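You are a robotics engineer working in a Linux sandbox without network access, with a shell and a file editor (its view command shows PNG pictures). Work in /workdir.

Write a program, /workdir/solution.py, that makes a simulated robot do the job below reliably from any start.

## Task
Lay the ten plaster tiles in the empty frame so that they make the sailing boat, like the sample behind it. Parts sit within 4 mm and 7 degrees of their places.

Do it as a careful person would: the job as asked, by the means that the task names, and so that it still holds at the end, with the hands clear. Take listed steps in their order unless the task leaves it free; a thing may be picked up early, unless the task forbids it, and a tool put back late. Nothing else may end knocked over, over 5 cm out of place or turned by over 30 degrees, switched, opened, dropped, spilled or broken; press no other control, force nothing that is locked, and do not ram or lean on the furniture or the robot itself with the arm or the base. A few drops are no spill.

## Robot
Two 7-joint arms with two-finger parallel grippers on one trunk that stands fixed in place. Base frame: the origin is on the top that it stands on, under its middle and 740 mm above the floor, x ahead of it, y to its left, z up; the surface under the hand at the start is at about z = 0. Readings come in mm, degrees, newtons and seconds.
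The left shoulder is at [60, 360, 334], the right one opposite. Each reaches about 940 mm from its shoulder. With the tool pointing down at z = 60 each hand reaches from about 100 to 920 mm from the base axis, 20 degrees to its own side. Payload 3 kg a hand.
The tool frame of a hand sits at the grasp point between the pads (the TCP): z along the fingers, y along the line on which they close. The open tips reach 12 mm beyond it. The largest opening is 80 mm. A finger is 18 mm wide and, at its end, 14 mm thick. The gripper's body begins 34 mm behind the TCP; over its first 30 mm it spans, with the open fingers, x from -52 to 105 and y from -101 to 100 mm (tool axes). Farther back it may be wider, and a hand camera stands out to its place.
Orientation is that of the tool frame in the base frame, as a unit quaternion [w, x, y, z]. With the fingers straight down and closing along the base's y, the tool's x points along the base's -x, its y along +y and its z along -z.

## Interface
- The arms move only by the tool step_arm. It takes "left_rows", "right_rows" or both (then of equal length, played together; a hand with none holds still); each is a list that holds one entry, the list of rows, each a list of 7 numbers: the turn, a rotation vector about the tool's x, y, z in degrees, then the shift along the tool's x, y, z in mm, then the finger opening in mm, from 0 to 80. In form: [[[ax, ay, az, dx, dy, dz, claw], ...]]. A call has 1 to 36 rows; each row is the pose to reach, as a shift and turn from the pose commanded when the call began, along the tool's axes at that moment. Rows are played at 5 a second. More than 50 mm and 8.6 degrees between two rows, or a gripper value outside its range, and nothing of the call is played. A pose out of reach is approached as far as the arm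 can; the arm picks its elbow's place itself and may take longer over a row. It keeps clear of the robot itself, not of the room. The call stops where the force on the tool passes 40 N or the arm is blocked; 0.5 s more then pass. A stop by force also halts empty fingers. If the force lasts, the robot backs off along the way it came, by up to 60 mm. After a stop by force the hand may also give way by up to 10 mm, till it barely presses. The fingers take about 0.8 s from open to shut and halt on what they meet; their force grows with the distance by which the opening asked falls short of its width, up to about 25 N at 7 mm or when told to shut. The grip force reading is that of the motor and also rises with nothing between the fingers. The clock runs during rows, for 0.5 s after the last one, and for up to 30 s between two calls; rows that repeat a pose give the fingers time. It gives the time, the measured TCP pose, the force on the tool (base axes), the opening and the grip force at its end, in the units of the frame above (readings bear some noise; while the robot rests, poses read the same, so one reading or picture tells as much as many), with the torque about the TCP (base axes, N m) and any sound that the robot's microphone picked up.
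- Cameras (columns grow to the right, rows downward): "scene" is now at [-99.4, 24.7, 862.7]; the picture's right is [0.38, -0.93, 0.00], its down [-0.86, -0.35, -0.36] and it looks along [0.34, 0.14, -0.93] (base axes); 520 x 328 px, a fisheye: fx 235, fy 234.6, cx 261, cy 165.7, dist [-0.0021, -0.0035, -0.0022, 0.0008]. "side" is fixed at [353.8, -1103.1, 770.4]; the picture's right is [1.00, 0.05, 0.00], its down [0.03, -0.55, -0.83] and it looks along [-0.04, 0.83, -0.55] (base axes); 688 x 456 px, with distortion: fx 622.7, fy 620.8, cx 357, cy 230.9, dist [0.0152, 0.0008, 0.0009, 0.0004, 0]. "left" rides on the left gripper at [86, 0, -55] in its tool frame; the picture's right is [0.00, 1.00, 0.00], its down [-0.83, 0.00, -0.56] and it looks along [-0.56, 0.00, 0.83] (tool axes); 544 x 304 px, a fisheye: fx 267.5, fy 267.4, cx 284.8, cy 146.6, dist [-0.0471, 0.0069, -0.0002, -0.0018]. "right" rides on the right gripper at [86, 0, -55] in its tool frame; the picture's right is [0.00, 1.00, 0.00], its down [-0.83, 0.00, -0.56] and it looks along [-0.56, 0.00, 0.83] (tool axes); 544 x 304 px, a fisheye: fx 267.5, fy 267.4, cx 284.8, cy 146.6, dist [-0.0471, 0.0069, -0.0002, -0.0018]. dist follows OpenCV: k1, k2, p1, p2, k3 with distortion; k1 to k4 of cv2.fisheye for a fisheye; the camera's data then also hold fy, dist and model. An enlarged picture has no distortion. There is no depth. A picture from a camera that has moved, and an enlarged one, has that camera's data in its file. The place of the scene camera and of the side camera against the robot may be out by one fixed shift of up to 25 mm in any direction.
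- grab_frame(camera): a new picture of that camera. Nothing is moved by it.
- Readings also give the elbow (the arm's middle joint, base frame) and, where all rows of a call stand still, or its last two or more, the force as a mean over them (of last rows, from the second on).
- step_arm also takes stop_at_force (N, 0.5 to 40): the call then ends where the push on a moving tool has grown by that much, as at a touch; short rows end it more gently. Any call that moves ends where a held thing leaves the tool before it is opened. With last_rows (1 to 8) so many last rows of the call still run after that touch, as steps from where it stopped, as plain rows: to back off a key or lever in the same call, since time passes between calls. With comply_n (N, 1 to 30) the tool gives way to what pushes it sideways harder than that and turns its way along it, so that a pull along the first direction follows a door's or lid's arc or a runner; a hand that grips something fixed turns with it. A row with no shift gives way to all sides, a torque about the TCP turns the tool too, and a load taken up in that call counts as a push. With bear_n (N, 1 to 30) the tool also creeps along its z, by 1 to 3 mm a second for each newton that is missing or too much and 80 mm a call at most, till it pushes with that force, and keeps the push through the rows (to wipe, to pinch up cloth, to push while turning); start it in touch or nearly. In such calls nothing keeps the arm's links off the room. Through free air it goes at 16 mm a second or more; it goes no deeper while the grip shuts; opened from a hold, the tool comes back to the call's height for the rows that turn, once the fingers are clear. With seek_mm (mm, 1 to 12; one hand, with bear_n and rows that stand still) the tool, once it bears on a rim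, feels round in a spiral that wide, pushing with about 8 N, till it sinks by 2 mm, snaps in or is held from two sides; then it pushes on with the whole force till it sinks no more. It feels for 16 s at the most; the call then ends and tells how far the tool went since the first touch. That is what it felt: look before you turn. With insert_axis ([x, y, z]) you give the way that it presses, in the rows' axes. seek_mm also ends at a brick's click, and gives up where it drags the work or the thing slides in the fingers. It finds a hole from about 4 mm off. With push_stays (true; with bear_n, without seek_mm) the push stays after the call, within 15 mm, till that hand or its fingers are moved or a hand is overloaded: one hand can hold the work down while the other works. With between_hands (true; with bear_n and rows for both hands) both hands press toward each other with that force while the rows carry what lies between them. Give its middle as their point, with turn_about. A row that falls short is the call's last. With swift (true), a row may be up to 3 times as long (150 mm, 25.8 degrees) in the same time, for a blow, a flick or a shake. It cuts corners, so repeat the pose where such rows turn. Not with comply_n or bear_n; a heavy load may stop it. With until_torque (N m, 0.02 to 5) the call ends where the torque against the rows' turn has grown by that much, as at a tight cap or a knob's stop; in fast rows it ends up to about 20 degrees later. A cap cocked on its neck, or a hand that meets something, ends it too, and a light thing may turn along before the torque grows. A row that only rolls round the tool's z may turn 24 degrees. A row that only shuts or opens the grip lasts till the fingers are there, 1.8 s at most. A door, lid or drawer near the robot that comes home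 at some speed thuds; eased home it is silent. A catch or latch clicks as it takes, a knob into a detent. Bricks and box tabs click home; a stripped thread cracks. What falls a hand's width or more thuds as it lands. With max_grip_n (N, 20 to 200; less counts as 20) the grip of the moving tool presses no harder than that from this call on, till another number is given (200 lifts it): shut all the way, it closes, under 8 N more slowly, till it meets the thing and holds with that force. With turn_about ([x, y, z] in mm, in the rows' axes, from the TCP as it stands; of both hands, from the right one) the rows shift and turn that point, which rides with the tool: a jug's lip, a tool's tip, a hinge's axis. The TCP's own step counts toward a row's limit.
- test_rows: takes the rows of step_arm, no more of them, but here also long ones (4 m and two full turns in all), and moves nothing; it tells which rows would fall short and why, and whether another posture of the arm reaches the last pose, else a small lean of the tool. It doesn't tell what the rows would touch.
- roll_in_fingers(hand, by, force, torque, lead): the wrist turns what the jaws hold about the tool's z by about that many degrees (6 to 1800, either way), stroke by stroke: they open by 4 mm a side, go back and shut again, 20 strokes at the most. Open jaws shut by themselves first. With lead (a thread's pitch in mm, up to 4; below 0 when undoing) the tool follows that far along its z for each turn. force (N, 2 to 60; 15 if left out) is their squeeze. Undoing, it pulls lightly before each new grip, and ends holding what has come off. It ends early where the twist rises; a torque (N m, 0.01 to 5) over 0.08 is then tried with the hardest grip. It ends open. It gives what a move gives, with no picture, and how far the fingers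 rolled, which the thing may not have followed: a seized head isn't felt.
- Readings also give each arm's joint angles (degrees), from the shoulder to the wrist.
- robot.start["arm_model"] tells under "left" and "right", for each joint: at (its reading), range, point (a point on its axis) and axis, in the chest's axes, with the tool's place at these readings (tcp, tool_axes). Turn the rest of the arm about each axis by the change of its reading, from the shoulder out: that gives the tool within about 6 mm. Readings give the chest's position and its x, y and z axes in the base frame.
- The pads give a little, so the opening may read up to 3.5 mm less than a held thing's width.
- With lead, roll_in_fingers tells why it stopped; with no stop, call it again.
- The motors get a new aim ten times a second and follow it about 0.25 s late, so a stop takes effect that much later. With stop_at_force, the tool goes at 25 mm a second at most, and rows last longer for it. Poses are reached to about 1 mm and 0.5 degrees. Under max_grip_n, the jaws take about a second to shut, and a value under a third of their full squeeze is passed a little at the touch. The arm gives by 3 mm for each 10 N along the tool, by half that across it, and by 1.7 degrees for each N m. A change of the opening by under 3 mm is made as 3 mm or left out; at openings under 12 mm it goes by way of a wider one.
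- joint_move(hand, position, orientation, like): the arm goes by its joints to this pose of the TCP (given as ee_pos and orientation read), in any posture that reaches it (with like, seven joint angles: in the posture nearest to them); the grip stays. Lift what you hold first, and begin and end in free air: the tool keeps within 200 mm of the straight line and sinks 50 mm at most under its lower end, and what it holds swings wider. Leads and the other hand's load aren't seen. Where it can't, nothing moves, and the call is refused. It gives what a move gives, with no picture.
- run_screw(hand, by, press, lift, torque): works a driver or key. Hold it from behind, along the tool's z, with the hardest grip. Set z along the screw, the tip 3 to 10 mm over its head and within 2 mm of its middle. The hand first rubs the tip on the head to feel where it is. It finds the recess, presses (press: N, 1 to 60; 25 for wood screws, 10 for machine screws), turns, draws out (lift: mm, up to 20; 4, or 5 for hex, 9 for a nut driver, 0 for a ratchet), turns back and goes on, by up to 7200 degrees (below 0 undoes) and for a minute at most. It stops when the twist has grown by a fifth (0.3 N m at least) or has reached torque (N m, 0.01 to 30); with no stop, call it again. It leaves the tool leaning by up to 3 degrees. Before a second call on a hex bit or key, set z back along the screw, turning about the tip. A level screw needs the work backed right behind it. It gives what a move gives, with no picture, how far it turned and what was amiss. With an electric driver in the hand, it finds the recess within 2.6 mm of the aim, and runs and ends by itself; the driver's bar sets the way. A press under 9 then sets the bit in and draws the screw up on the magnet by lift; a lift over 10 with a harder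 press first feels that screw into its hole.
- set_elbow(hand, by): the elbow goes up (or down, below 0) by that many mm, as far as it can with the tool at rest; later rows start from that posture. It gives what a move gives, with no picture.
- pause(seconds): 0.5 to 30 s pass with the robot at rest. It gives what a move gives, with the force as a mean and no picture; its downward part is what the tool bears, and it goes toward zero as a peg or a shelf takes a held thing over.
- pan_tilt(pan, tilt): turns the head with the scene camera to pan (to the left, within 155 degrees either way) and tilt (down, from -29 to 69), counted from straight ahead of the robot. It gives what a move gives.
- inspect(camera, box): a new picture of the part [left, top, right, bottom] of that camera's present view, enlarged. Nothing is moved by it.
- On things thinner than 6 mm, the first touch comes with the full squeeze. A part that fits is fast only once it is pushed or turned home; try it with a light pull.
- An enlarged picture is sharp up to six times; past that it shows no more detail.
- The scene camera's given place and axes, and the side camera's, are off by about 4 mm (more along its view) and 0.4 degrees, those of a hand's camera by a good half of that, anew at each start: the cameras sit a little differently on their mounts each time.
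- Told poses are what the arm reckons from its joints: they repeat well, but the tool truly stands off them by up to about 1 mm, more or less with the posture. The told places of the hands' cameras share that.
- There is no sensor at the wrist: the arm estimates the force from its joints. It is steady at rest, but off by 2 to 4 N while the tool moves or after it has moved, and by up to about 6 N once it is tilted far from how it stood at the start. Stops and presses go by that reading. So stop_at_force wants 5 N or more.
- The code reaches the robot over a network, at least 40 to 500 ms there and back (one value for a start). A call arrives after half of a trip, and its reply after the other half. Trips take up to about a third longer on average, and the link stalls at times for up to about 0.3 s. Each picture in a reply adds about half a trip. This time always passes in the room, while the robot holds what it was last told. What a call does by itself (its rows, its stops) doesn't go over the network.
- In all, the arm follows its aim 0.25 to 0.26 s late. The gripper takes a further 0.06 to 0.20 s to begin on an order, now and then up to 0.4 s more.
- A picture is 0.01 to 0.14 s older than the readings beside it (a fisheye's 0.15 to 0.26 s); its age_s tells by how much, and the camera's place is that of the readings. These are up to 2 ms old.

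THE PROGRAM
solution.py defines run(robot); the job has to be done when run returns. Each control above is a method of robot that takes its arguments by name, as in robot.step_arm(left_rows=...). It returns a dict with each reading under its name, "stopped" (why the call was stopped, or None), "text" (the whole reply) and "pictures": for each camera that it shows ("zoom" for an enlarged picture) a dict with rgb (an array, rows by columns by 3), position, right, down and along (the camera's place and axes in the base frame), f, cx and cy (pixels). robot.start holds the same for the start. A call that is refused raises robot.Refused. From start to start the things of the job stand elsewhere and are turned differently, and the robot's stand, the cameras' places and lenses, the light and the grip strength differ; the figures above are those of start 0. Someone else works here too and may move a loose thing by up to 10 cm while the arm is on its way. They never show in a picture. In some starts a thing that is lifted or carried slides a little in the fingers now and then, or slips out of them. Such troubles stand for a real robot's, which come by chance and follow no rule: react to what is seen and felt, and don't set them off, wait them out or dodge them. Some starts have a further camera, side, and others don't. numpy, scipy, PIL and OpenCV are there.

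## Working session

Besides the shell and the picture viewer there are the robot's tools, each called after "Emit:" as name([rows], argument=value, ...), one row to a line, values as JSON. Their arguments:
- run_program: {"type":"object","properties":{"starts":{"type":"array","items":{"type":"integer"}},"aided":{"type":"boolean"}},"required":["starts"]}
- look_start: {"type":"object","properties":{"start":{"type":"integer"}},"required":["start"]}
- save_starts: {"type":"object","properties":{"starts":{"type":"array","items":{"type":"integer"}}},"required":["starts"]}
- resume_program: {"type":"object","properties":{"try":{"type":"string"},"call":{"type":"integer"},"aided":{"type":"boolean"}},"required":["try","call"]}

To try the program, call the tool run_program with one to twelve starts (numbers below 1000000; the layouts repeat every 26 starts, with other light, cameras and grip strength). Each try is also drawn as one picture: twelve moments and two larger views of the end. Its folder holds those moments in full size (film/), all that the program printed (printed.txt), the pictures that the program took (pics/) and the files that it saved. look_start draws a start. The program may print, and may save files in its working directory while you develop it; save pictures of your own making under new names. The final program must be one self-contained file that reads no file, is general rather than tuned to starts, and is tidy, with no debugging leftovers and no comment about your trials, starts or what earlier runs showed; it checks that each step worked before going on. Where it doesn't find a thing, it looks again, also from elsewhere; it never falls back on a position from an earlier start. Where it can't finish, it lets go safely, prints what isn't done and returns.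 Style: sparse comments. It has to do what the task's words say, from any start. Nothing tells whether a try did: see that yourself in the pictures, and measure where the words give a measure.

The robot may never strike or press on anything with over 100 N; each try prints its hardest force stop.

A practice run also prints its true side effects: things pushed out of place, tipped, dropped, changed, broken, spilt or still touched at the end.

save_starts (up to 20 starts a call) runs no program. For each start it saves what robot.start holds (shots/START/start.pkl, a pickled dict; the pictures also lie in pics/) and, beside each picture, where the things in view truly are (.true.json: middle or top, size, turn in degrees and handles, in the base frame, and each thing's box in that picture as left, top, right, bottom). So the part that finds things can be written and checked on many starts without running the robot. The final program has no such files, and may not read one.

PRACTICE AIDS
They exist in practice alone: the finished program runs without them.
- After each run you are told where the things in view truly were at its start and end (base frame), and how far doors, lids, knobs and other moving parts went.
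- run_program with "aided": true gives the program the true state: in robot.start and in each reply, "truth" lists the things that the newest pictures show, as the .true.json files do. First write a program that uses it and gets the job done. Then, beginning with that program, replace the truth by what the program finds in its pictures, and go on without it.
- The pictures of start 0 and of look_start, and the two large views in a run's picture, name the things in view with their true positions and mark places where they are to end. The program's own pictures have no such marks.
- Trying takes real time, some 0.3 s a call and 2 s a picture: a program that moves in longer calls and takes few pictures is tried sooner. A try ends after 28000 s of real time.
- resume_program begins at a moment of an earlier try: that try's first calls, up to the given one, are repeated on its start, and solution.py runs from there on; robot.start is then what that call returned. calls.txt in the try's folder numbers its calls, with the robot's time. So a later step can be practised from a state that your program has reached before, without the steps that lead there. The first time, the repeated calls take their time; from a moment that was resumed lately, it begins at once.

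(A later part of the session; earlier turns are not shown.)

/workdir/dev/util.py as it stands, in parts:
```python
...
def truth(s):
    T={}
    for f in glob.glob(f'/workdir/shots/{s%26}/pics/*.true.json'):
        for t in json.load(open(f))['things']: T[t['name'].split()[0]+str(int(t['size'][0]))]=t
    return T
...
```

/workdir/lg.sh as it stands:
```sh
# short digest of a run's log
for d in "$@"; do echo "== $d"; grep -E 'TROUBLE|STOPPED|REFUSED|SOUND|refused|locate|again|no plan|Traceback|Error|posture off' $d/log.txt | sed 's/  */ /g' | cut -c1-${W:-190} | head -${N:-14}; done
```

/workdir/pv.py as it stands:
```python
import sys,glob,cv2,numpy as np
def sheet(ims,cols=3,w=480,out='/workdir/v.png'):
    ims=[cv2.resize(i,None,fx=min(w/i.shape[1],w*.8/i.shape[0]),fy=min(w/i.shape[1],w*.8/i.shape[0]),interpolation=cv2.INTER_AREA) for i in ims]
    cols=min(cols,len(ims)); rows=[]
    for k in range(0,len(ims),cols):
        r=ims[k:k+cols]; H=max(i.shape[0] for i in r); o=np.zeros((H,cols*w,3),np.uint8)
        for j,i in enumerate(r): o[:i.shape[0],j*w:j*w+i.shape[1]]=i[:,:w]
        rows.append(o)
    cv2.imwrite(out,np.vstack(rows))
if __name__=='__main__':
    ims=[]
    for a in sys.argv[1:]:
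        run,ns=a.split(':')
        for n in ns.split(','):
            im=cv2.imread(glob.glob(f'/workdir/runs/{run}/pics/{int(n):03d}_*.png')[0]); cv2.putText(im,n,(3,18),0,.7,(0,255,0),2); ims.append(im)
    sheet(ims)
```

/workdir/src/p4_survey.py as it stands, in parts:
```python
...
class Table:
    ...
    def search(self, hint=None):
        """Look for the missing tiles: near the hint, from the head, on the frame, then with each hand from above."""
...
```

Emit:
run_program(starts=[29,34,35,39])

```text
start 29: the program ran to its end; ended at 557 s after 401 calls; force stops 0; side effects: none; picture: runs/023_start29/film.png
truly, at the start (base frame, mm): plaque frame middle [277.0, -44.0, 12.0], turned -100.0 degrees; sea tile middle [398.0, 349.0, 12.0], turned 96.0 degrees; sea tile middle [445.0, -254.0, 12.0], turned -111.0 degrees; wave tile middle [468.0, -357.0, 12.0], turned 131.0 degrees; wave tile middle [130.0, 250.0, 12.0], turned -120.0 degrees; hull tile middle [114.0, -211.0, 12.0], turned 118.0 degrees; sail tile middle [357.0, -215.0, 12.0], turned 84.0 degrees; sail tile middle [368.0, 130.0, 12.0], turned -159.0 degrees; sky tile middle [210.0, -290.0, 12.0], turned -58.0 degrees; sky tile middle [514.0, 258.0, 12.0], turned -71.0 degrees; sky tile middle [266.0, 167.0, 12.0], turned -9.0 degrees; sample plaque middle [562.0, -19.0, 93.0], turned -82.0 degrees; art brush middle [703.0, -475.0, 125.0], turned 5.0 degrees; art brush middle [710.0, -485.0, 126.0], turned 8.0 degrees; art brush middle [695.0, -508.0, 126.0], turned -72.0 degrees; art brush middle [705.0, -502.0, 126.0], turned -41.0 degrees
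truly, at the end (base frame, mm): plaque frame middle [278.0, -44.0, 12.0], turned -100.0 degrees; sea tile middle [237.0, 6.0, 26.0], turned -100.0 degrees; sea tile middle [224.0, -71.0, 26.0], turned -100.0 degrees; wave tile middle [266.0, 21.0, 26.0], turned -101.0 degrees; wave tile middle [247.0, -101.0, 26.0], turned -100.0 degrees; hull tile middle [257.0, -39.0, 26.0], turned -101.0 degrees; sail tile middle [306.0, -27.0, 26.0], turned -100.0 degrees; sail tile middle [296.0, -81.0, 26.0], turned -99.0 degrees; sky tile middle [298.0, 9.0, 26.0], turned -100.0 degrees; sky tile middle [329.0, -13.0, 26.0], turned -100.0 degrees; sky tile middle [298.0, -95.0, 26.0], turned -100.0 degrees
Trying again: the hull tile slipped out.
All ten tiles are laid.

start 34: the program ran to its end; ended at 605 s after 398 calls; force stops 0; side effects: none; picture: runs/023_start34/film.png
truly, at the start (base frame, mm): plaque frame middle [292.0, 78.0, 12.0], turned -16.0 degrees; sea tile middle [331.0, 388.0, 12.0], turned 92.0 degrees; sea tile middle [461.0, -98.0, 12.0], turned -81.0 degrees; wave tile middle [370.0, -211.0, 12.0], turned 124.0 degrees; wave tile middle [264.0, 463.0, 12.0], turned -145.0 degrees; hull tile middle [216.0, -166.0, 12.0], turned 80.0 degrees; sail tile middle [345.0, -85.0, 12.0], turned 57.0 degrees; sail tile middle [386.0, 296.0, 12.0], turned -92.0 degrees; sky tile middle [155.0, -262.0, 12.0], turned -1.0 degrees; sky tile middle [403.0, 433.0, 12.0], turned -86.0 degrees; sky tile middle [222.0, 273.0, 12.0], turned 4.0 degrees; sample plaque middle [598.0, 85.0, 93.0], turned -105.0 degrees; paint box middle [690.0, 500.0, 8.0], turned -86.0 degrees; art brush middle [703.0, -375.0, 125.0], turned 5.0 degrees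; art brush middle [710.0, -385.0, 126.0], turned 8.0 degrees; art brush middle [705.0, -402.0, 126.0], turned -41.0 degrees
truly, at the end (base frame, mm): plaque frame middle [292.0, 78.0, 12.0], turned -16.0 degrees; sea tile middle [345.0, 115.0, 26.0], turned 164.0 degrees; sea tile middle [270.0, 133.0, 26.0], turned 164.0 degrees; wave tile middle [358.0, 86.0, 26.0], turned 164.0 degrees; wave tile middle [238.0, 113.0, 26.0], turned 164.0 degrees; hull tile middle [296.0, 99.0, 26.0], turned 164.0 degrees; sail tile middle [306.0, 47.0, 26.0], turned 165.0 degrees; sail tile middle [254.0, 62.0, 26.0], turned 164.0 degrees; sky tile middle [342.0, 52.0, 26.0], turned 165.0 degrees; sky tile middle [317.0, 24.0, 26.0], turned 164.0 degrees; sky tile middle [238.0, 64.0, 26.0], turned 165.0 degrees
Trying again: the hand did not get to the tile.
All ten tiles are laid.

start 35: the program ran to its end; ended at 850 s after 490 calls; force stops 0; side effects: none; picture: runs/023_start35/film.png
truly, at the start (base frame, mm): plaque frame middle [288.0, 188.0, 12.0], turned -76.0 degrees; sea tile middle [420.0, 509.0, 12.0], turned 67.0 degrees; sea tile middle [423.0, 59.0, 12.0], turned 90.0 degrees; wave tile middle [338.0, -189.0, 12.0], turned 128.0 degrees; wave tile middle [351.0, 564.0, 12.0], turned -89.0 degrees; hull tile middle [144.0, 30.0, 12.0], turned 86.0 degrees; sail tile middle [257.0, -53.0, 12.0], turned -103.0 degrees; sail tile middle [496.0, 318.0, 12.0], turned -173.0 degrees; sky tile middle [151.0, -178.0, 12.0], turned -6.0 degrees; sky tile middle [506.0, 460.0, 12.0], turned -112.0 degrees; sky tile middle [215.0, 392.0, 12.0], turned -28.0 degrees; sample plaque middle [547.0, 85.0, 93.0], turned -88.0 degrees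; art brush middle [703.0, -275.0, 125.0], turned 5.0 degrees; art brush middle [710.0, -286.0, 126.0], turned 8.0 degrees; art brush middle [705.0, -303.0, 126.0], turned -41.0 degrees; art brush middle [695.0, -309.0, 126.0], turned -72.0 degrees
truly, at the end (base frame, mm): plaque frame middle [288.0, 188.0, 12.0], turned -76.0 degrees; sea tile middle [231.0, 216.0, 26.0], turned -76.0 degrees; sea tile middle [250.0, 141.0, 26.0], turned -76.0 degrees; wave tile middle [250.0, 241.0, 26.0], turned -75.0 degrees; wave tile middle [283.0, 123.0, 26.0], turned -76.0 degrees; hull tile middle [267.0, 181.0, 26.0], turned -76.0 degrees; sail tile middle [307.0, 216.0, 26.0], turned -76.0 degrees; sail tile middle [320.0, 162.0, 26.0], turned -76.0 degrees; sky tile middle [285.0, 243.0, 26.0], turned -76.0 degrees; sky tile middle [323.0, 238.0, 26.0], turned -76.0 degrees; sky tile middle [328.0, 148.0, 26.0], turned -76.0 degrees
Trying again: the tile is not seen in the fingers.
All ten tiles are laid.

start 39: the program ran to its end; ended at 532 s after 413 calls; force stops 0; side effects: none; picture: runs/023_start39/film.png
truly, at the start (base frame, mm): plaque frame middle [276.0, 108.0, 12.0], turned -80.0 degrees; sea tile middle [325.0, 443.0, 12.0], turned 86.0 degrees; sea tile middle [503.0, -58.0, 12.0], turned -81.0 degrees; wave tile middle [489.0, -169.0, 12.0], turned 93.0 degrees; wave tile middle [255.0, 449.0, 12.0], turned -91.0 degrees; hull tile middle [222.0, -171.0, 12.0], turned 78.0 degrees; sail tile middle [330.0, -143.0, 12.0], turned 24.0 degrees; sail tile middle [448.0, 338.0, 12.0], turned 151.0 degrees; sky tile middle [241.0, -315.0, 12.0], turned 8.0 degrees; sky tile middle [413.0, 483.0, 12.0], turned 52.0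 degrees; sky tile middle [227.0, 311.0, 12.0], turned -54.0 degrees; sample plaque middle [572.0, 158.0, 93.0], turned -118.0 degrees; paint box middle [690.0, 500.0, 8.0], turned -86.0 degrees; art brush middle [703.0, -375.0, 125.0], turned 5.0 degrees; art brush middle [710.0, -385.0, 126.0], turned 8.0 degrees; art brush middle [695.0, -408.0, 126.0], turned -72.0 degrees
truly, at the end (base frame, mm): plaque frame middle [276.0, 108.0, 12.0], turned -80.0 degrees; sea tile middle [219.0, 140.0, 26.0], turned -80.0 degrees; sea tile middle [235.0, 63.0, 26.0], turned -80.0 degrees; wave tile middle [240.0, 164.0, 26.0], turned -80.0 degrees; wave tile middle [266.0, 43.0, 26.0], turned -80.0 degrees; hull tile middle [254.0, 103.0, 26.0], turned -80.0 degrees; sail tile middle [295.0, 133.0, 26.0], turned -80.0 degrees; sail tile middle [306.0, 80.0, 26.0], turned -80.0 degrees; sky tile middle [276.0, 164.0, 26.0], turned -80.0 degrees; sky tile middle [313.0, 155.0, 26.0], turned -80.0 degrees; sky tile middle [313.0, 66.0, 26.0], turned -80.0 degrees
All ten tiles are laid.
```

View /workdir/runs/023_start34/film.png

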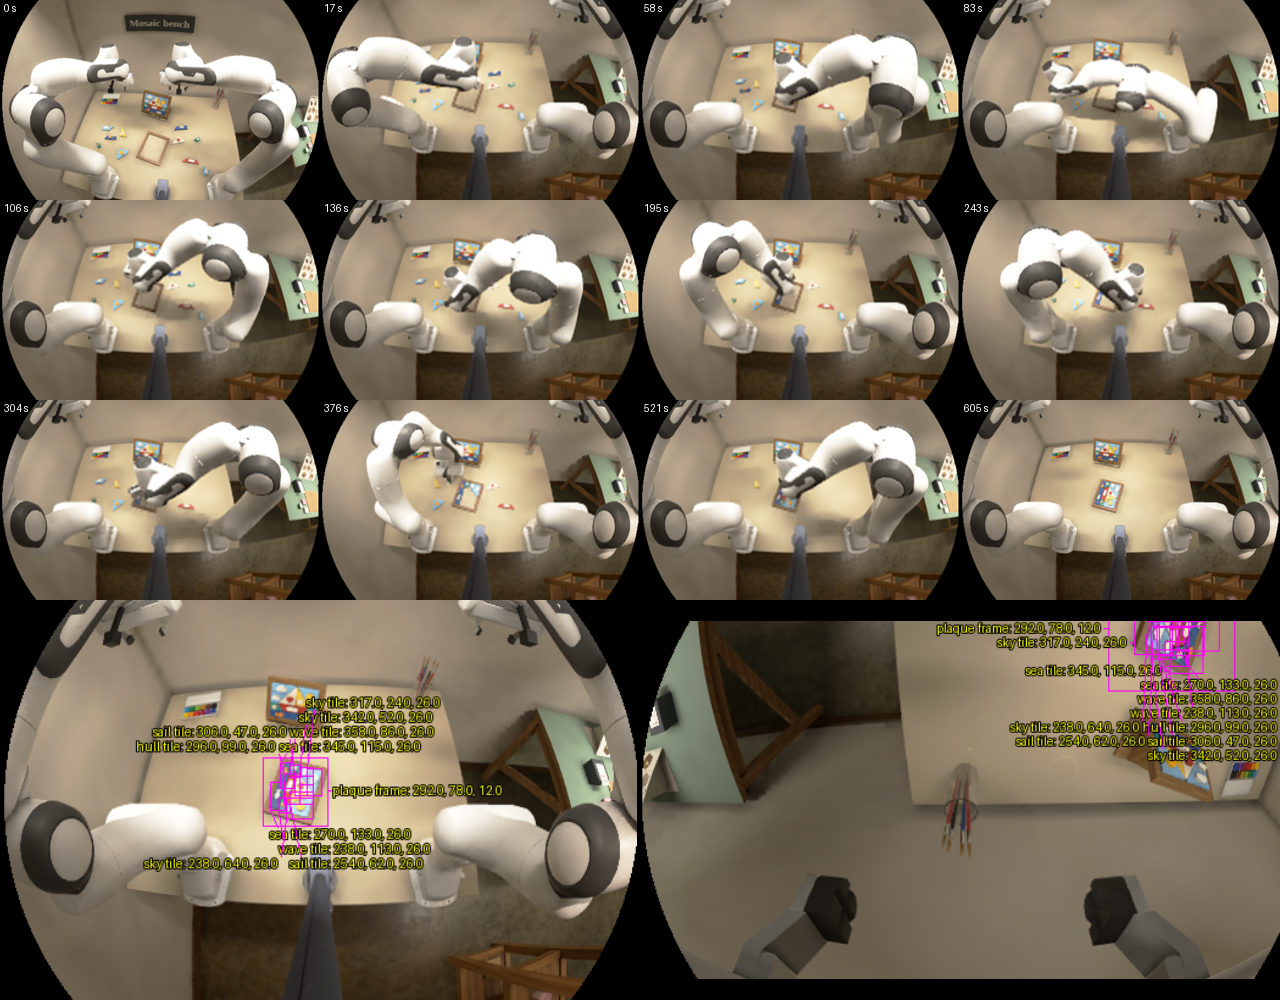

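```bash
cd /workdir; python - <<'E'
from dev.util import *
print([(s,round(truth(s)['plaque202']['yaw']),round(truth(s).get('sample202',{'yaw':999})['yaw'])) for s in range(26)])
E
for s in 29 34 35; do grep -vE ' check 1| frame |found|seats' runs/023_start$s/log.txt | sed 's/np.float64//g; s/  */ /g' | cut -c1-170 | grep -B4 -A3 TROUBLE; echo; done
```

```text
[(0, -104, -86), (1, -100, -62), (2, -15, -101), (3, -100, -82), (4, -76, -97), (5, 17, -71), (6, -143, -102), (7, 172, -95), (8, -16, -105), (9, -76, -88), (10, 180, -100), (11, -169, -98), (12, -4, 999), (13, -80, -118), (14, 168, 999), (15, 54, -68), (16, -153, -100), (17, 100, -71), (18, -74, -73), (19, 158, -121), (20, -103, -65), (21, -82, -73), (22, -12, -119), (23, 3, -74), (24, -88, -64), (25, -92, -119)]
[261 p76 357s] look hull tile 0.39 [ 0.78 0.07 -0.01 0.01 -0. -0.23]
[266 p76 364s] grip 39.9 41.0 [-0.09 -0.17 0.03 -0.04 0.14 0.22] [-0.8, 0.5, 0.1]
[267 p77 364s] gripped 0.69 [-0.22 0.76 -0.1 -0.02 -0.06 0.03] [0.39 0.47 0.22 0.27 0.28 0.76] 1
[268 p77 366s] STOPPED step_arm stopped in row 6 (left hand): the held thing left the tool; the commanded pose is now the measured one
[268 p77 366s] TROUBLE the hull tile slipped out
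[283 p80 393s] locate hull tile 0.78 [(0.8), (0.8), (0.8), (0.8)] [ 104.24 -217.95 -0.78 0.2 -0.23 118.34] 0.25
[283 p80 393s] plan hull tile left 90 -30.0 [ 52.51 31.36 29.82 124.63 37.13 23.21 -108. ] [ 225. -210. 0.]
[289 p81 408s] look hull tile 0.55 [ 2.08 -0.88 -0.01 0.01 -0. 0.16]

[119 p38 192s] down 1.8 [ 0.18 -0.08 1.8 0.08 0.32 0.14] [0.7, 0.2, 0.2]
[120 p38 194s] seated [0.17 0.56 0.3 0.08 0.32 0.14] [1.3, -1.1, -2.0]
[125 p40 198s] plan small-cloud sky tile left 200 -37.0 [ 59.72 37.66 16.35 107.98 41.97 42.91 -122. ] [260. -70. 0.]
[129 p41 206s] look small-cloud sky tile 0.44 [-3.08 1.62 -0.01 0. -0. -0.19]
[130 p41 209s] TROUBLE the hand did not get to the tile
[130 p41 209s] plan small-cloud sky tile left 200 -37.0 [ 59.43 37.46 16.9 108.52 41.81 42.57 -122. ] [260. -70. 0.]
[133 p42 212s] look small-cloud sky tile 0.43 [-0.08 0.12 0.06 -0. -0. -0.02]
[138 p42 221s] grip 14.9 20.26 [-0.35 0.45 -0.61 -0.14 0.02 -0.16] [-0.7, -0.6, 3.0]

[266 p71 471s] look large-cloud sky tile 0.81 [-0.44 0.22 0.04 0. 0.01 -0.39]
[271 p71 480s] grip 19.4 20.6 [-0.13 0.24 0.2 0.13 -0.19 -0.11] [4.4, -1.4, -0.5]
[272 p72 480s] gripped 0.98 [-0.02 -0.89 -0.03 -0. -0.04 0.37] [0.23 0.22 0.24 0.3 0.25 0.49] 1
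[278 p73 490s] held 0.6 0.7 [-0.14 0.02 -4.22 0. 1.16 0.13] h0 0.38
[279 p74 490s] TROUBLE the tile is not seen in the fingers
[286 p75 503s] held 0.51 0.7 [-0.11 0.93 -0.8 -0.07 11.22 -1.17] h0 0.41
[288 p75 508s] STOPPED step_arm stopped in row 10 (left hand): the force on the tool changed by as much as was asked; the commanded pose now l
[291 p75 513s] plan large-cloud sky tile left 180 0.0 [ 22.34 18.61 -31.32 143.23 25.42 22.73 36. ] [323.31 242.55 13.64]
```

Emit:
run_program(starts=[56,57,58,59,62,63,64,66])

```text
start 56: the program ran to its end; ended at 722 s after 456 calls; force stops 1, the hardest at 40 N; side effects: none; picture: runs/024_start56/film.png
truly, at the start (base frame, mm): plaque frame middle [301.0, 76.0, 12.0], turned -76.0 degrees; sea tile middle [182.0, 309.0, 12.0], turned 60.0 degrees; sea tile middle [390.0, -135.0, 12.0], turned -81.0 degrees; wave tile middle [275.0, -258.0, 12.0], turned 166.0 degrees; wave tile middle [374.0, 318.0, 12.0], turned -149.0 degrees; hull tile middle [134.0, -116.0, 12.0], turned 47.0 degrees; sail tile middle [311.0, -130.0, 12.0], turned 79.0 degrees; sail tile middle [468.0, 197.0, 12.0], turned -151.0 degrees; sky tile middle [175.0, -267.0, 12.0], turned 152.0 degrees; sky tile middle [459.0, 440.0, 12.0], turned -167.0 degrees; sky tile middle [288.0, 260.0, 12.0], turned 3.0 degrees; sample plaque middle [546.0, 4.0, 93.0], turned -97.0 degrees; art brush middle [703.0, -375.0, 125.0], turned 5.0 degrees; paint box middle [690.0, 500.0, 8.0], turned -86.0 degrees; art brush middle [710.0, -386.0, 126.0], turned 8.0 degrees; art brush middle [705.0, -403.0, 126.0], turned -41.0 degrees
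truly, at the end (base frame, mm): plaque frame middle [301.0, 76.0, 12.0], turned -76.0 degrees; sea tile middle [243.0, 104.0, 26.0], turned -76.0 degrees; sea tile middle [263.0, 29.0, 26.0], turned -76.0 degrees; wave tile middle [262.0, 129.0, 26.0], turned -75.0 degrees; wave tile middle [297.0, 11.0, 26.0], turned -76.0 degrees; hull tile middle [281.0, 70.0, 26.0], turned -76.0 degrees; sail tile middle [320.0, 104.0, 26.0], turned -76.0 degrees; sail tile middle [334.0, 48.0, 26.0], turned -76.0 degrees; sky tile middle [298.0, 132.0, 26.0], turned -76.0 degrees; sky tile middle [336.0, 125.0, 26.0], turned -76.0 degrees; sky tile middle [341.0, 37.0, 26.0], turned -76.0 degrees
Trying again: the tile is not seen in the fingers.
Trying again: the arm was stopped: stopped (left hand): the held thing left the tool; the commanded pose is now the measured one.
Trying again: the heart sail tile slipped out.
All ten tiles are laid.

start 57: the program ran to its end; ended at 2114 s after 1210 calls; force stops 0; side effects: none; picture: runs/024_start57/film.png
truly, at the start (base frame, mm): plaque frame middle [272.0, -29.0, 12.0], turned 17.0 degrees; sea tile middle [308.0, 335.0, 12.0], turned 112.0 degrees; sea tile middle [442.0, -196.0, 12.0], turned -70.0 degrees; wave tile middle [300.0, -379.0, 12.0], turned 140.0 degrees; wave tile middle [158.0, 278.0, 12.0], turned -92.0 degrees; hull tile middle [152.0, -246.0, 12.0], turned 106.0 degrees; sail tile middle [298.0, -202.0, 12.0], turned 27.0 degrees; sail tile middle [408.0, 186.0, 12.0], turned -88.0 degrees; sky tile middle [223.0, -380.0, 12.0], turned 58.0 degrees; sky tile middle [409.0, 335.0, 12.0], turned -93.0 degrees; sky tile middle [188.0, 177.0, 12.0], turned 27.0 degrees;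 sample plaque middle [555.0, 114.0, 93.0], turned -71.0 degrees; art brush middle [703.0, -475.0, 125.0], turned 5.0 degrees; art brush middle [695.0, -508.0, 126.0], turned -72.0 degrees; art brush middle [710.0, -485.0, 126.0], turned 8.0 degrees; art brush middle [705.0, -502.0, 126.0], turned -41.0 degrees
truly, at the end (base frame, mm): plaque frame middle [272.0, -29.0, 12.0], turned 17.0 degrees; sea tile middle [246.0, -89.0, 26.0], turned 18.0 degrees; sea tile middle [319.0, -65.0, 26.0], turned 18.0 degrees; wave tile middle [220.0, -70.0, 26.0], turned 16.0 degrees; wave tile middle [336.0, -29.0, 26.0], turned 17.0 degrees; hull tile middle [277.0, -50.0, 26.0], turned 16.0 degrees; sail tile middle [243.0, -12.0, 26.0], turned 17.0 degrees; sail tile middle [296.0, 4.0, 26.0], turned 17.0 degrees; sky tile middle [215.0, -35.0, 26.0], turned 19.0 degrees; sky tile middle [220.0, 3.0, 26.0], turned 17.0 degrees; sky tile middle [308.0, 12.0, 26.0], turned 17.0 degrees
Trying again: the tile is not seen in the fingers.
Trying again: the tile is not seen in the fingers.
Trying again: the arm was stopped: stopped (right hand): the held thing left the tool; the commanded pose is now the measured one.
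Trying again: the large-cloud sky tile slipped out.
Trying again: the arm was stopped: stopped (left hand): the held thing left the tool; the commanded pose is now the measured one.
Trying again: the heart sail tile slipped out.
Trying again: the tile is not seen in the fingers.
All ten tiles are laid.

start 58: the program ran to its end; ended at 522 s after 366 calls; force stops 0; side effects: none; picture: runs/024_start58/film.png
truly, at the start (base frame, mm): plaque frame middle [257.0, -21.0, 12.0], turned -143.0 degrees; sea tile middle [332.0, 327.0, 12.0], turned 70.0 degrees; sea tile middle [510.0, -208.0, 12.0], turned -65.0 degrees; wave tile middle [484.0, -305.0, 12.0], turned 127.0 degrees; wave tile middle [150.0, 200.0, 12.0], turned -78.0 degrees; hull tile middle [229.0, -222.0, 12.0], turned 93.0 degrees; sail tile middle [323.0, -205.0, 12.0], turned 73.0 degrees; sail tile middle [375.0, 192.0, 12.0], turned -161.0 degrees; sky tile middle [277.0, -361.0, 12.0], turned 6.0 degrees; sky tile middle [463.0, 266.0, 12.0], turned -101.0 degrees; sky tile middle [226.0, 204.0, 12.0], turned 11.0 degrees; sample plaque middle [568.0, 29.0, 93.0], turned -102.0 degrees; art brush middle [703.0, -475.0, 125.0], turned 5.0 degrees; art brush middle [710.0, -486.0, 126.0], turned 8.0 degrees; art brush middle [695.0, -509.0, 126.0], turned -72.0 degrees; art brush middle [705.0, -503.0, 126.0], turned -41.0 degrees
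truly, at the end (base frame, mm): plaque frame middle [258.0, -20.0, 12.0], turned -144.0 degrees; sea tile middle [261.0, 44.0, 26.0], turned -144.0 degrees; sea tile middle [201.0, -2.0, 26.0], turned -144.0 degrees; wave tile middle [293.0, 35.0, 26.0], turned -144.0 degrees; wave tile middle [195.0, -40.0, 26.0], turned -144.0 degrees; hull tile middle [245.0, -4.0, 26.0], turned -145.0 degrees; sail tile middle [292.0, -29.0, 26.0], turned -144.0 degrees; sail tile middle [246.0, -60.0, 26.0], turned -143.0 degrees; sky tile middle [310.0, 3.0, 26.0], turned -144.0 degrees; sky tile middle [317.0, -33.0, 26.0], turned -144.0 degrees; sky tile middle [236.0, -72.0, 26.0], turned -143.0 degrees
Trying again: the orange-fish sea tile slipped out.
Trying again: the heart sail tile slipped out.
All ten tiles are laid.

start 59: the program ran to its end; ended at 503 s after 405 calls; force stops 0; side effects: none; picture: runs/024_start59/film.png
truly, at the start (base frame, mm): plaque frame middle [239.0, -95.0, 12.0], turned 172.0 degrees; sea tile middle [292.0, 263.0, 12.0], turned 94.0 degrees; sea tile middle [418.0, -241.0, 12.0], turned 80.0 degrees; wave tile middle [489.0, -311.0, 12.0], turned -40.0 degrees; wave tile middle [203.0, 220.0, 12.0], turned 64.0 degrees; hull tile middle [202.0, -291.0, 12.0], turned 70.0 degrees; sail tile middle [303.0, -291.0, 12.0], turned 74.0 degrees; sail tile middle [320.0, 158.0, 12.0], turned -167.0 degrees; sky tile middle [296.0, -418.0, 12.0], turned -50.0 degrees; sky tile middle [447.0, 280.0, 12.0], turned 142.0 degrees; sky tile middle [134.0, 62.0, 12.0], turned -4.0 degrees; art brush middle [703.0, -525.0, 125.0], turned 5.0 degrees; art brush middle [695.0, -558.0, 126.0], turned -72.0 degrees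; art brush middle [710.0, -535.0, 126.0], turned 8.0 degrees; art brush middle [705.0, -552.0, 126.0], turned -41.0 degrees; sample plaque middle [522.0, -48.0, 93.0], turned -95.0 degrees
truly, at the end (base frame, mm): plaque frame middle [239.0, -95.0, 12.0], turned 172.0 degrees; sea tile middle [192.0, -138.0, 26.0], turned -9.0 degrees; sea tile middle [268.0, -148.0, 26.0], turned -8.0 degrees; wave tile middle [174.0, -109.0, 26.0], turned -8.0 degrees; wave tile middle [297.0, -124.0, 26.0], turned -8.0 degrees; hull tile middle [236.0, -117.0, 26.0], turned -9.0 degrees; sail tile middle [221.0, -67.0, 26.0], turned -8.0 degrees; sail tile middle [276.0, -75.0, 26.0], turned -8.0 degrees; sky tile middle [185.0, -76.0, 26.0], turned -8.0 degrees; sky tile middle [206.0, -44.0, 26.0], turned -8.0 degrees; sky tile middle [290.0, -73.0, 26.0], turned -9.0 degrees
Trying again: the heart sail tile slipped out.
All ten tiles are laid.

start 62: the program ran to its end; ended at 168 s after 101 calls; force stops 0; side effects: none; picture: runs/024_start62/film.png
truly, at the start (base frame, mm): plaque frame middle [239.0, -75.0, 12.0], turned 180.0 degrees; sea tile middle [391.0, 294.0, 12.0], turned 63.0 degrees; sea tile middle [454.0, -304.0, 12.0], turned 68.0 degrees; wave tile middle [371.0, -414.0, 12.0], turned -94.0 degrees; wave tile middle [244.0, 272.0, 12.0], turned -176.0 degrees; hull tile middle [168.0, -258.0, 12.0], turned 98.0 degrees; sail tile middle [271.0, -224.0, 12.0], turned 70.0 degrees; sail tile middle [435.0, 12.0, 12.0], turned -104.0 degrees; sky tile middle [241.0, -403.0, 12.0], turned -37.0 degrees; sky tile middle [514.0, 135.0, 12.0], turned -100.0 degrees; sky tile middle [302.0, 120.0, 12.0], turned -13.0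 degrees; sample plaque middle [588.0, -127.0, 93.0], turned -100.0 degrees; art brush middle [703.0, -525.0, 125.0], turned 5.0 degrees; art brush middle [710.0, -535.0, 126.0], turned 8.0 degrees; art brush middle [695.0, -558.0, 126.0], turned -72.0 degrees; art brush middle [705.0, -552.0, 126.0], turned -41.0 degrees
truly, at the end (base frame, mm): plaque frame middle [239.0, -75.0, 12.0], turned 180.0 degrees; sea tile middle [281.0, -26.0, 26.0], turned -179.0 degrees; sea tile middle [205.0, -27.0, 26.0], turned -179.0 degrees; wave tile middle [371.0, -414.0, 12.0], turned -94.0 degrees; wave tile middle [244.0, 272.0, 12.0], turned -176.0 degrees; hull tile middle [168.0, -258.0, 12.0], turned 98.0 degrees; sail tile middle [271.0, -224.0, 12.0], turned 70.0 degrees; sail tile middle [435.0, 12.0, 12.0], turned -104.0 degrees; sky tile middle [241.0, -403.0, 12.0], turned -37.0 degrees; sky tile middle [514.0, 135.0, 12.0], turned -100.0 degrees; sky tile middle [302.0, 120.0, 12.0], turned -13.0 degrees
Trying again: there is no free way.
Trying again: there is no free way.
Trying again: there is no free way.
Trying again: there is no free way.
Trying again: there is no free way.
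Trying again: there is no free way.
Trying again: there is no free way.
Trying again: there is no free way.
Not laid: shell wave tile, star wave tile, hull tile, small-cloud sky tile, large-cloud sky tile, sun sky tile, heart sail tile, flower sail tile.

start 63: the program ran to its end; ended at 509 s after 408 calls; force stops 1, the hardest at 40 N; side effects: none; picture: runs/024_start63/film.png
truly, at the start (base frame, mm): plaque frame middle [256.0, 57.0, 12.0], turned -169.0 degrees; sea tile middle [321.0, 418.0, 12.0], turned 88.0 degrees; sea tile middle [411.0, -168.0, 12.0], turned -99.0 degrees; wave tile middle [291.0, -272.0, 12.0], turned 98.0 degrees; wave tile middle [254.0, 410.0, 12.0], turned -176.0 degrees; hull tile middle [196.0, -132.0, 12.0], turned 70.0 degrees; sail tile middle [300.0, -157.0, 12.0], turned 141.0 degrees; sail tile middle [322.0, 309.0, 12.0], turned 98.0 degrees; sky tile middle [209.0, -295.0, 12.0], turned 122.0 degrees; sky tile middle [517.0, 320.0, 12.0], turned -86.0 degrees; sky tile middle [224.0, 263.0, 12.0], turned 15.0 degrees; art brush middle [703.0, -375.0, 125.0], turned 5.0 degrees; art brush middle [710.0, -385.0, 126.0], turned 8.0 degrees; art brush middle [705.0, -402.0, 126.0], turned -41.0 degrees; art brush middle [695.0, -408.0, 126.0], turned -72.0 degrees; sample plaque middle [533.0, 136.0, 93.0], turned -98.0 degrees
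truly, at the end (base frame, mm): plaque frame middle [257.0, 57.0, 12.0], turned -169.0 degrees; sea tile middle [288.0, 112.0, 26.0], turned -170.0 degrees; sea tile middle [213.0, 97.0, 26.0], turned -170.0 degrees; wave tile middle [312.0, 92.0, 26.0], turned -170.0 degrees; wave tile middle [192.0, 66.0, 26.0], turned -169.0 degrees; hull tile middle [253.0, 78.0, 26.0], turned -169.0 degrees; sail tile middle [283.0, 37.0, 26.0], turned -170.0 degrees; sail tile middle [229.0, 26.0, 26.0], turned -169.0 degrees; sky tile middle [314.0, 56.0, 26.0], turned -169.0 degrees; sky tile middle [304.0, 19.0, 26.0], turned -169.0 degrees; sky tile middle [215.0, 19.0, 26.0], turned -169.0 degrees
Trying again: the large-cloud sky tile slipped out.
All ten tiles are laid.

start 64: the program ran to its end; ended at 697 s after 547 calls; force stops 0; side effects: none; picture: runs/024_start64/film.png
truly, at the start (base frame, mm): plaque frame middle [330.0, 79.0, 12.0], turned -4.0 degrees; sea tile middle [393.0, 446.0, 12.0], turned 59.0 degrees; sea tile middle [390.0, -81.0, 12.0], turned -73.0 degrees; wave tile middle [284.0, -188.0, 12.0], turned 141.0 degrees; wave tile middle [261.0, 325.0, 12.0], turned 36.0 degrees; hull tile middle [164.0, -118.0, 12.0], turned 83.0 degrees; sail tile middle [279.0, -84.0, 12.0], turned 22.0 degrees; sail tile middle [364.0, 246.0, 12.0], turned -51.0 degrees; sky tile middle [201.0, -251.0, 12.0], turned -48.0 degrees; sky tile middle [485.0, 426.0, 12.0], turned 118.0 degrees; sky tile middle [197.0, 236.0, 12.0], turned 19.0 degrees; art brush middle [703.0, -375.0, 125.0], turned 5.0 degrees; art brush middle [710.0, -385.0, 126.0], turned 8.0 degrees; sample plaque middle [581.0, 64.0, 93.0], turned -84.0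 degrees; paint box middle [690.0, 500.0, 8.0], turned -86.0 degrees; art brush middle [705.0, -402.0, 126.0], turned -41.0 degrees
truly, at the end (base frame, mm): plaque frame middle [330.0, 79.0, 12.0], turned -4.0 degrees; sea tile middle [285.0, 33.0, 26.0], turned -4.0 degrees; sea tile middle [362.0, 29.0, 26.0], turned -4.0 degrees; wave tile middle [268.0, 59.0, 26.0], turned -5.0 degrees; wave tile middle [389.0, 54.0, 26.0], turned -4.0 degrees; hull tile middle [330.0, 58.0, 26.0], turned -5.0 degrees; sail tile middle [309.0, 107.0, 26.0], turned -4.0 degrees; sail tile middle [365.0, 102.0, 26.0], turned -4.0 degrees; sky tile middle [275.0, 94.0, 26.0], turned -4.0 degrees; sky tile middle [293.0, 128.0, 26.0], turned -4.0 degrees; sky tile middle [379.0, 105.0, 26.0], turned -4.0 degrees
Trying again: the tile is not seen in the fingers.
Trying again: the tile is not seen in the fingers.
Trying again: the white-fish sea tile is not where it was.
Trying again: the frame is not seen steadily.
Trying again: the frame has moved.
Trying again: the tile is not seen in the fingers.
All ten tiles are laid.

start 66: the program ran to its end; ended at 69 s after 42 calls; force stops 0; side effects: none; picture: runs/024_start66/film.png
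truly, at the start (base frame, mm): plaque frame middle [289.0, 57.0, 12.0], turned 168.0 degrees; sea tile middle [356.0, 378.0, 12.0], turned 98.0 degrees; sea tile middle [429.0, -181.0, 12.0], turned -94.0 degrees; wave tile middle [401.0, -306.0, 12.0], turned 109.0 degrees; wave tile middle [230.0, 344.0, 12.0], turned 88.0 degrees; hull tile middle [186.0, -186.0, 12.0], turned 107.0 degrees; sail tile middle [330.0, -148.0, 12.0], turned -8.0 degrees; sail tile middle [475.0, 188.0, 12.0], turned -166.0 degrees; sky tile middle [226.0, -322.0, 12.0], turned -158.0 degrees; sky tile middle [510.0, 292.0, 12.0], turned -107.0 degrees; sky tile middle [177.0, 239.0, 12.0], turned -4.0 degrees; art brush middle [703.0, -375.0, 125.0], turned 5.0 degrees; art brush middle [710.0, -386.0, 126.0], turned 8.0 degrees; art brush middle [695.0, -409.0, 126.0], turned -72.0 degrees; art brush middle [705.0, -403.0, 126.0], turned -41.0 degrees; tall glass middle [688.0, -389.0, 75.0], turned -90.0 degrees
truly, at the end (base frame, mm): plaque frame middle [289.0, 57.0, 12.0], turned 168.0 degrees; sea tile middle [348.0, 458.0, 12.0], turned 97.0 degrees; sea tile middle [429.0, -181.0, 12.0], turned -94.0 degrees; wave tile middle [401.0, -306.0, 12.0], turned 109.0 degrees; wave tile middle [230.0, 344.0, 12.0], turned 88.0 degrees; hull tile middle [186.0, -186.0, 12.0], turned 107.0 degrees; sail tile middle [330.0, -148.0, 12.0], turned -8.0 degrees; sail tile middle [475.0, 188.0, 12.0], turned -166.0 degrees; sky tile middle [226.0, -322.0, 12.0], turned -158.0 degrees; sky tile middle [510.0, 292.0, 12.0], turned -107.0 degrees; sky tile middle [177.0, 239.0, 12.0], turned -4.0 degrees
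Trying again: there is no free way.
Trying again: there is no free way.
Trying again: there is no free way.
Trying again: there is no free way.
Trying again: there is no free way.
Trying again: there is no free way.
Trying again: there is no free way.
Trying again: there is no free way.
Not laid: orange-fish sea tile, white-fish sea tile, shell wave tile, star wave tile, hull tile, small-cloud sky tile, large-cloud sky tile, sun sky tile, heart sail tile, flower sail tile.
```

```bash
cd /workdir; for s in 56 57 58 59 63; do echo == $s; grep -E 'plan|grip |gripped|held|slipped|SOUND' runs/024_start$s/log.txt | sed 's/np.float64//g; s/  */ /g; s/stopped in row/row/; s/the commanded.*//; s/\(plan [^[]*\)\[.*/\1/; s/\(gripped [^]]*\]\).*/\1/' | cut -c1-110 | awk '/plan/{b=""} {b=b "\n" $0} /slipped/{print b}' | grep -v '^$' | grep -v 'TROUBLE the arm'; done | head -60
```

```text
== 56
[372 p109 574s] plan heart sail tile left 312 0.0 
[380 p110 587s] grip 20.3 20.52 [ 0.1 0.22 -0.1 -0.03 0.11 -0.21] [1.9, 0.4, 2.0]
[381 p111 587s] gripped 0.83 [ 0.33 -0.72 0.06 -0.01 -0.06 0.35]
[383 p111 592s] STOPPED joint_move stopped (left hand): the held thing left the tool; 
[384 p111 594s] TROUBLE the heart sail tile slipped out
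== 57
[908 p210 1632s] plan large-cloud sky tile right 180 0.0 
[920 p211 1656s] grip 19.4 20.6 [-0.22 0.08 -0.9 -0.16 0. 0.21] [0.1, -0.1, 3.9]
[921 p212 1656s] gripped 0.83 [ 0.39 0.74 0.01 -0.06 -0.08 0.18]
[923 p212 1662s] STOPPED joint_move stopped (right hand): the held thing left the tool; 
[924 p212 1663s] TROUBLE the large-cloud sky tile slipped out
[1114 p265 1952s] plan heart sail tile left 312 0.0 
[1125 p266 1972s] grip 20.0 20.52 [-0.24 -0.01 -0.1 0.02 0.11 -0.25] [0.7, -1.0, 2.5]
[1126 p267 1972s] gripped 0.75 [ 0.1 1.33 0.07 0. -0. 0.23]
[1128 p267 1977s] STOPPED joint_move stopped (left hand): the held thing left the tool; 
[1129 p267 1979s] TROUBLE the heart sail tile slipped out
== 58
[36 p12 57s] plan orange-fish sea tile right 0 0.0 
[44 p13 77s] grip 13.6 14.77 [-0.06 0.07 -0.1 -0.12 -0.23 -0.11] [0.7, 0.5, 2.4]
[45 p14 77s] gripped 0.93 [-0.03 0.23 -0.1 0.01 -0.08 0.97]
[46 p14 79s] STOPPED step_arm row 6 (right hand): the held thing left the tool; 
[46 p14 79s] TROUBLE the orange-fish sea tile slipped out
[309 p93 438s] plan heart sail tile left 132 0.0 
[320 p94 459s] grip 20.3 20.52 [-0.33 -0.37 0. 0.11 0.03 -0.18] [-0.1, 1.2, 1.6]
[321 p95 459s] gripped 0.97 [ 0.19 0.19 -0.03 -0.01 -0.07 -0.02]
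[322 p95 461s] STOPPED step_arm row 5 (left hand): the held thing left the tool; 
[322 p95 461s] TROUBLE the heart sail tile slipped out
== 59
[346 p97 423s] plan heart sail tile left 312 0.0 
[357 p98 441s] grip 20.5 20.52 [ 0.23 -0.26 0. 0.11 0.03 0.1 ] [-0.2, -1.2, -1.0]
[358 p99 441s] gripped 0.83 [ 0.24 -0.83 0.05 -0.01 -0.1 -0.1 ]
[359 p99 443s] STOPPED step_arm row 6 (left hand): the held thing left the tool; 
[359 p99 443s] TROUBLE the heart sail tile slipped out
== 63
[180 p50 224s] plan large-cloud sky tile left 0 0.0 
[189 p51 237s] grip 19.6 20.6 [-0.12 -0.17 0.5 0.17 -0.16 0. ] [1.1, -0.3, 1.9]
[190 p52 237s] gripped 1.0 [-0.01 -0.3 0.04 -0. -0.08 -0.36]
[191 p52 239s] STOPPED step_arm row 5 (left hand): the held thing left the tool; 
[191 p52 239s] TROUBLE the large-cloud sky tile slipped out
```

```bash
cd /workdir; cat > t24.py <<'E'
import glob,re,sys
for f in sorted(sum([glob.glob(f'runs/{a}*/log.txt') for a in sys.argv[1:]],[])):
    out=[]; cur=None
    for l in open(f):
        m=re.search(r'\] plan (\S+).* (left|right) (\d+) (\S+) ',l)
        if m: name=m.group(1)[:2]+m.group(1)[-1]; yaw=m.group(3)
        if '] grip ' in l: cur=[f'{name}{yaw}','']; out.append(cur)
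        m=re.search(r'\] held (\S+) (\S+) \[(.*?)\]',l)
        if m and cur:
            v=[float(x) for x in m.group(3).split()]
            if float(m.group(1))<float(m.group(2)): cur[1]=cur[1] or '?'
            elif abs(v[2])>1.8 and cur[1] in('','?'): cur[1]=f'({v[2]:.0f})'
        if 'slipped out' in l and cur: cur[1]='!!'
    print(f[5:-8],' '.join(''.join(c) for c in out))
E
python t24.py 022 023 024
```

```text
022_start29 orh270(-3) whh339 shl132 smd270(-3) lad0 str252 str252 sun123
022_start30 orh80 orh180 whh90 shl312 smd90 smd180 lad0 str252 sun57 hul90 flr90 het312 whh21 shl312(4)
022_start31 orh0 whh21 shl132(3) smd150 smd180 lad180? lad0 str252 str216 sun123 sun57(-3) hul90 hul180 flr90 het312 whh21(-6) whh21
022_start34 
022_start35 orh270 orh180 whh270 whh270 shl264 smd270 smd180
022_start39 orh180 orh90(-2) whh159(-3) shl312 smd180 lad0 str108 str288 sun237 hul0 hul180(-3) hul180? hul0 flr30 het132
023_start29 orh270 whh339 shl132 smd270 lad0 str252 str252 sun237(-6) hul90!! hul90 hul180(-3) flr90 het132
023_start34 orh0 whh159 shl132 smd200? smd0 lad0 str144 str252 sun123(-3) hul180(-2) flr270 het312
023_start35 orh270(-3) orh180 whh270 whh270 shl264 smd270 smd180 smd180 lad0? lad180 str36 sun190 sun57 hul90(-3) flr90 het228
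023_start39 orh180 orh90(-2) whh159(-2) shl312 smd180 smd0 lad0 str108(-6) str288 sun237 hul180 flr30 het132
024_start56 orh80 orh180(-3) orh270(-2) whh90 shl312 smd90(-5) smd0 lad0(-2) str252(-3) sun57 hul90 flr90 het312!! het132
024_start57 orh0 whh201? whh159? whh21 shl132 smd140? smd180 lad180!! lad0 str250 str216 sun123 hul90 hul180 flr90 het312!! het132(-5) het132
024_start58 orh0!! orh0 whh339 shl312 smd180(2) lad0 str180 sun123(-2) hul180 flr30 het132!! het132(2)
024_start59 orh0 orh180(-4) whh339 shl312 smd180 smd180 lad180 str72 sun237 hul0 hul180 flr210 het312!! het132(-3)
024_start62 orh0 whh21
024_start63 orh0 orh0 whh159 shl132 smd90 smd180 lad0!! lad0 str144(-3) str36 sun123 hul180(-2) flr30 het132
024_start64 orh0? orh180? orh270 whh21 shl132 smd270 lad180(-2) str108(-2) str108 str108 str0 sun123 hul180 flr30 het312
024_start66 
```

```bash
cd /workdir; grep -vE ' check 1| frame |found|seats' runs/024_start62/log.txt | sed 's/np.float64//g; s/  */ /g' | cut -c1-170 | grep -B3 -A2 -m1 TROUBLE; tail -3 runs/024_start62/log.txt | cut -c1-170; grep -v found runs/024_start66/log.txt | sed 's/  */ /g' | cut -c1-170 | head -9; echo; grep -E 'plan|TROUBLE' runs/024_start57/log.txt | sed 's/  */ /g; s/\[[- 0-9.]*\] \[/[/' | cut -c1-100 | uniq -f3 -c | awk '$1>1' | head; grep -c plan runs/024_start57/log.txt; grep -E 'plan|look' runs/024_start57/log.txt | sed 's/  */ /g' | cut -c1-150| sed -n '20,27p'
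```

```text
[83 p26 138s] seated [ 0.32 0.44 0.55 -0.06 0.12 0.07] [-0.8, -2.6, -1.2]
[99 p32 162s] check 2 white-fish s 0.89 [-1.18 0.1 0.34 0.45 0.34 0.85] 0.65 [0.34 0.29 0.37 1.24 0.36 0.21]
[99 p32 162s] plan shell wave tile right 132 0.0 [ 86.91 20.02 -79.72 165.35 62.07 22.41 -90. ] [303.24 -51.65 14.03]
[101 p32 168s] TROUBLE there is no free way
[101 p32 168s] plan shell wave tile right 312 0.0 [-101.94 8.43 81.23 168.37 -39.23 13.25 -200. ] [303.24 -51.65 14.03]
[101 p32 168s] TROUBLE there is no free way
[101 p32 168s] TROUBLE there is no free way
[101 p32 168s] plan shell wave tile right 264 0.0 [-102.35    7.43   82.55  168.85  -36.18   12.55 -154.  ] [303.24 -51.65  14.03]
[101 p32 168s] TROUBLE there is no free way
[12 p6 10s] scene frame 0.85
[23 p9 28s] calibrated left [-0.4 -0.21 6.19 0.04 0.06 0.03 -3.16 -0.64 0.01] 0.4 3
[37 p12 53s] calibrated right [ 0. -1.06 -5.65 -0.31 0.18 -0.04 3.05 -0.79 0.17] 0.48 3
[37 p12 53s] plan orange-fish sea tile right 0 0.0 [ 68.19 66.74 -0.16 49.74 0.16 63.52 -30. ] [342.19 94.93 14. ]
[40 p13 63s] look orange-fish sea tile 0.5 [80.43 -5.01 -0.02 0. 0. -1.06]
[40 p13 63s] plan orange-fish sea tile left 0 0.0 [ 82.37 21.58 -82.32 166.72 65.55 23.61 34. ] [342.19 94.93 14. ]
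[42 p13 69s] TROUBLE there is no free way
[42 p13 69s] plan orange-fish sea tile left 0 0.0 [ 82.37 21.58 -82.32 166.72 65.55 23.61 34. ] [342.19 94.93 14. ]
[42 p13 69s] TROUBLE there is no free way

      2 [872 p197 1584s] plan small-cloud sky tile left 180 0.0 [209.74 -34.45 13.84]
123
[179 p48 307s] look white-fish sea tile 0.45 [ 2.27 1.11 -0. -0. -0. -178.29]
[179 p48 307s] plan white-fish sea tile right 339 0.0 [ 24.81 10.52 -1.65 152.76 1.05 16.72 -66. ] [323.5 -63.41 13.91]
[185 p49 319s] look white-fish sea tile 0.54 [ 2.66 1.12 -0.09 0.01 0. 178.34]
[185 p49 319s] plan white-fish sea tile left 21 0.0 [52.63 41.17 3.25 97.24 -3.22 41.68 6. ] [323.5 -63.41 13.91]
[191 p50 330s] look white-fish sea tile 0.4 [ 0.96 0.96 0. -0. 0. -178.44]
[192 p51 330s] look white-fish sea tile 0.47 [ 1.75 0.46 0. 0. 0. -178.39]
[192 p51 330s] plan white-fish sea tile right 339 0.0 [ 25.39 10.46 -2.06 152.88 1.3 16.67 -66. ] [323.5 -63.41 13.91]
[198 p52 343s] look white-fish sea tile 0.39 [ 1.4 0.42 0.11 -0.01 -0. 178.31]
```

```bash
cd /workdir; python t22.py 024_start57:179,185,191 | cut -c1-130
```

```text
024_start57 179 1 0.38 [ 443.7 -196.     0.     0.     0.   -72.5] -> [ 444.2 -198.    -0.    -0.     0.   -73.7]
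024_start57 179 1 0.38 [ 443.4 -195.7    0.     0.     0.   -73.3] -> [ 444.2 -198.    -0.    -0.     0.   -73.7]
024_start57 179 1 0.38 [ 443.  -195.9    0.     0.     0.   -73.3] -> [ 444.2 -198.    -0.    -0.     0.   -73.7]
024_start57 179 1 0.37 [ 442.7 -196.     0.     0.     0.   -72.5] -> [ 444.2 -198.    -0.    -0.     0.   -73.7]
024_start57 179 1 0.6 [ 444.4 -195.7    0.     0.     0.   106.7] -> [ 443.4 -194.7    0.    -0.     0.   109.1]
024_start57 179 1 0.64 [ 444.  -195.9    0.     0.     0.   106.7] -> [ 444.4 -197.9   -0.     0.    -0.   109.2]
024_start57 185 1 0.73 [ 442.7 -194.9    0.     0.     0.   -73.3] -> [ 442.5 -195.7   -0.1   -0.    -0.   -72.5]
024_start57 185 1 0.74 [ 444.1 -201.2    0.     0.     0.   -76.7] -> [ 442.6 -196.2    0.1    0.     0.   -72.6]
024_start57 185 1 0.43 [ 444.4 -198.9    0.     0.     0.   105.8] -> [ 444.4 -199.2    0.    -0.     0.   109.5]
024_start57 185 1 0.45 [ 444.4 -197.9    0.     0.     0.   109.2] -> [ 444.  -198.2    0.    -0.    -0.   109.5]
024_start57 185 1 0.44 [ 443.7 -194.9    0.     0.     0.   106.7] -> [ 442.5 -194.     0.    -0.     0.   109.5]
024_start57 185 1 0.44 [ 445.1 -201.2    0.     0.     0.   106.7] -> [ 445.1 -201.3   -0.    -0.     0.   109.5]
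024_start57 191 1 0.36 [ 443.5 -195.7    0.     0.     0.   -72.5] -> [ 444.  -198.1   -0.    -0.     0.   -73.6]
024_start57 191 1 0.36 [ 444.1 -196.4    0.     0.     0.   -73.3] -> [ 444.  -198.1   -0.    -0.     0.   -73.6]
024_start57 191 1 0.37 [ 442.8 -195.6    0.     0.     0.   -73.3] -> [ 444.  -198.1   -0.    -0.     0.   -73.6]
024_start57 191 1 0.38 [ 442.5 -195.7    0.     0.     0.   -72.5] -> [ 444.  -198.1   -0.    -0.     0.   -73.6]
024_start57 191 1 0.54 [ 444.1 -195.4    0.     0.     0.   106.7] -> [ 443.8 -196.5   -0.     0.    -0.   109.1]
024_start57 191 1 0.57 [ 443.8 -195.6    0.     0.     0.   110. ] -> [ 443.7 -196.3    0.     0.    -0.   109.1]
```

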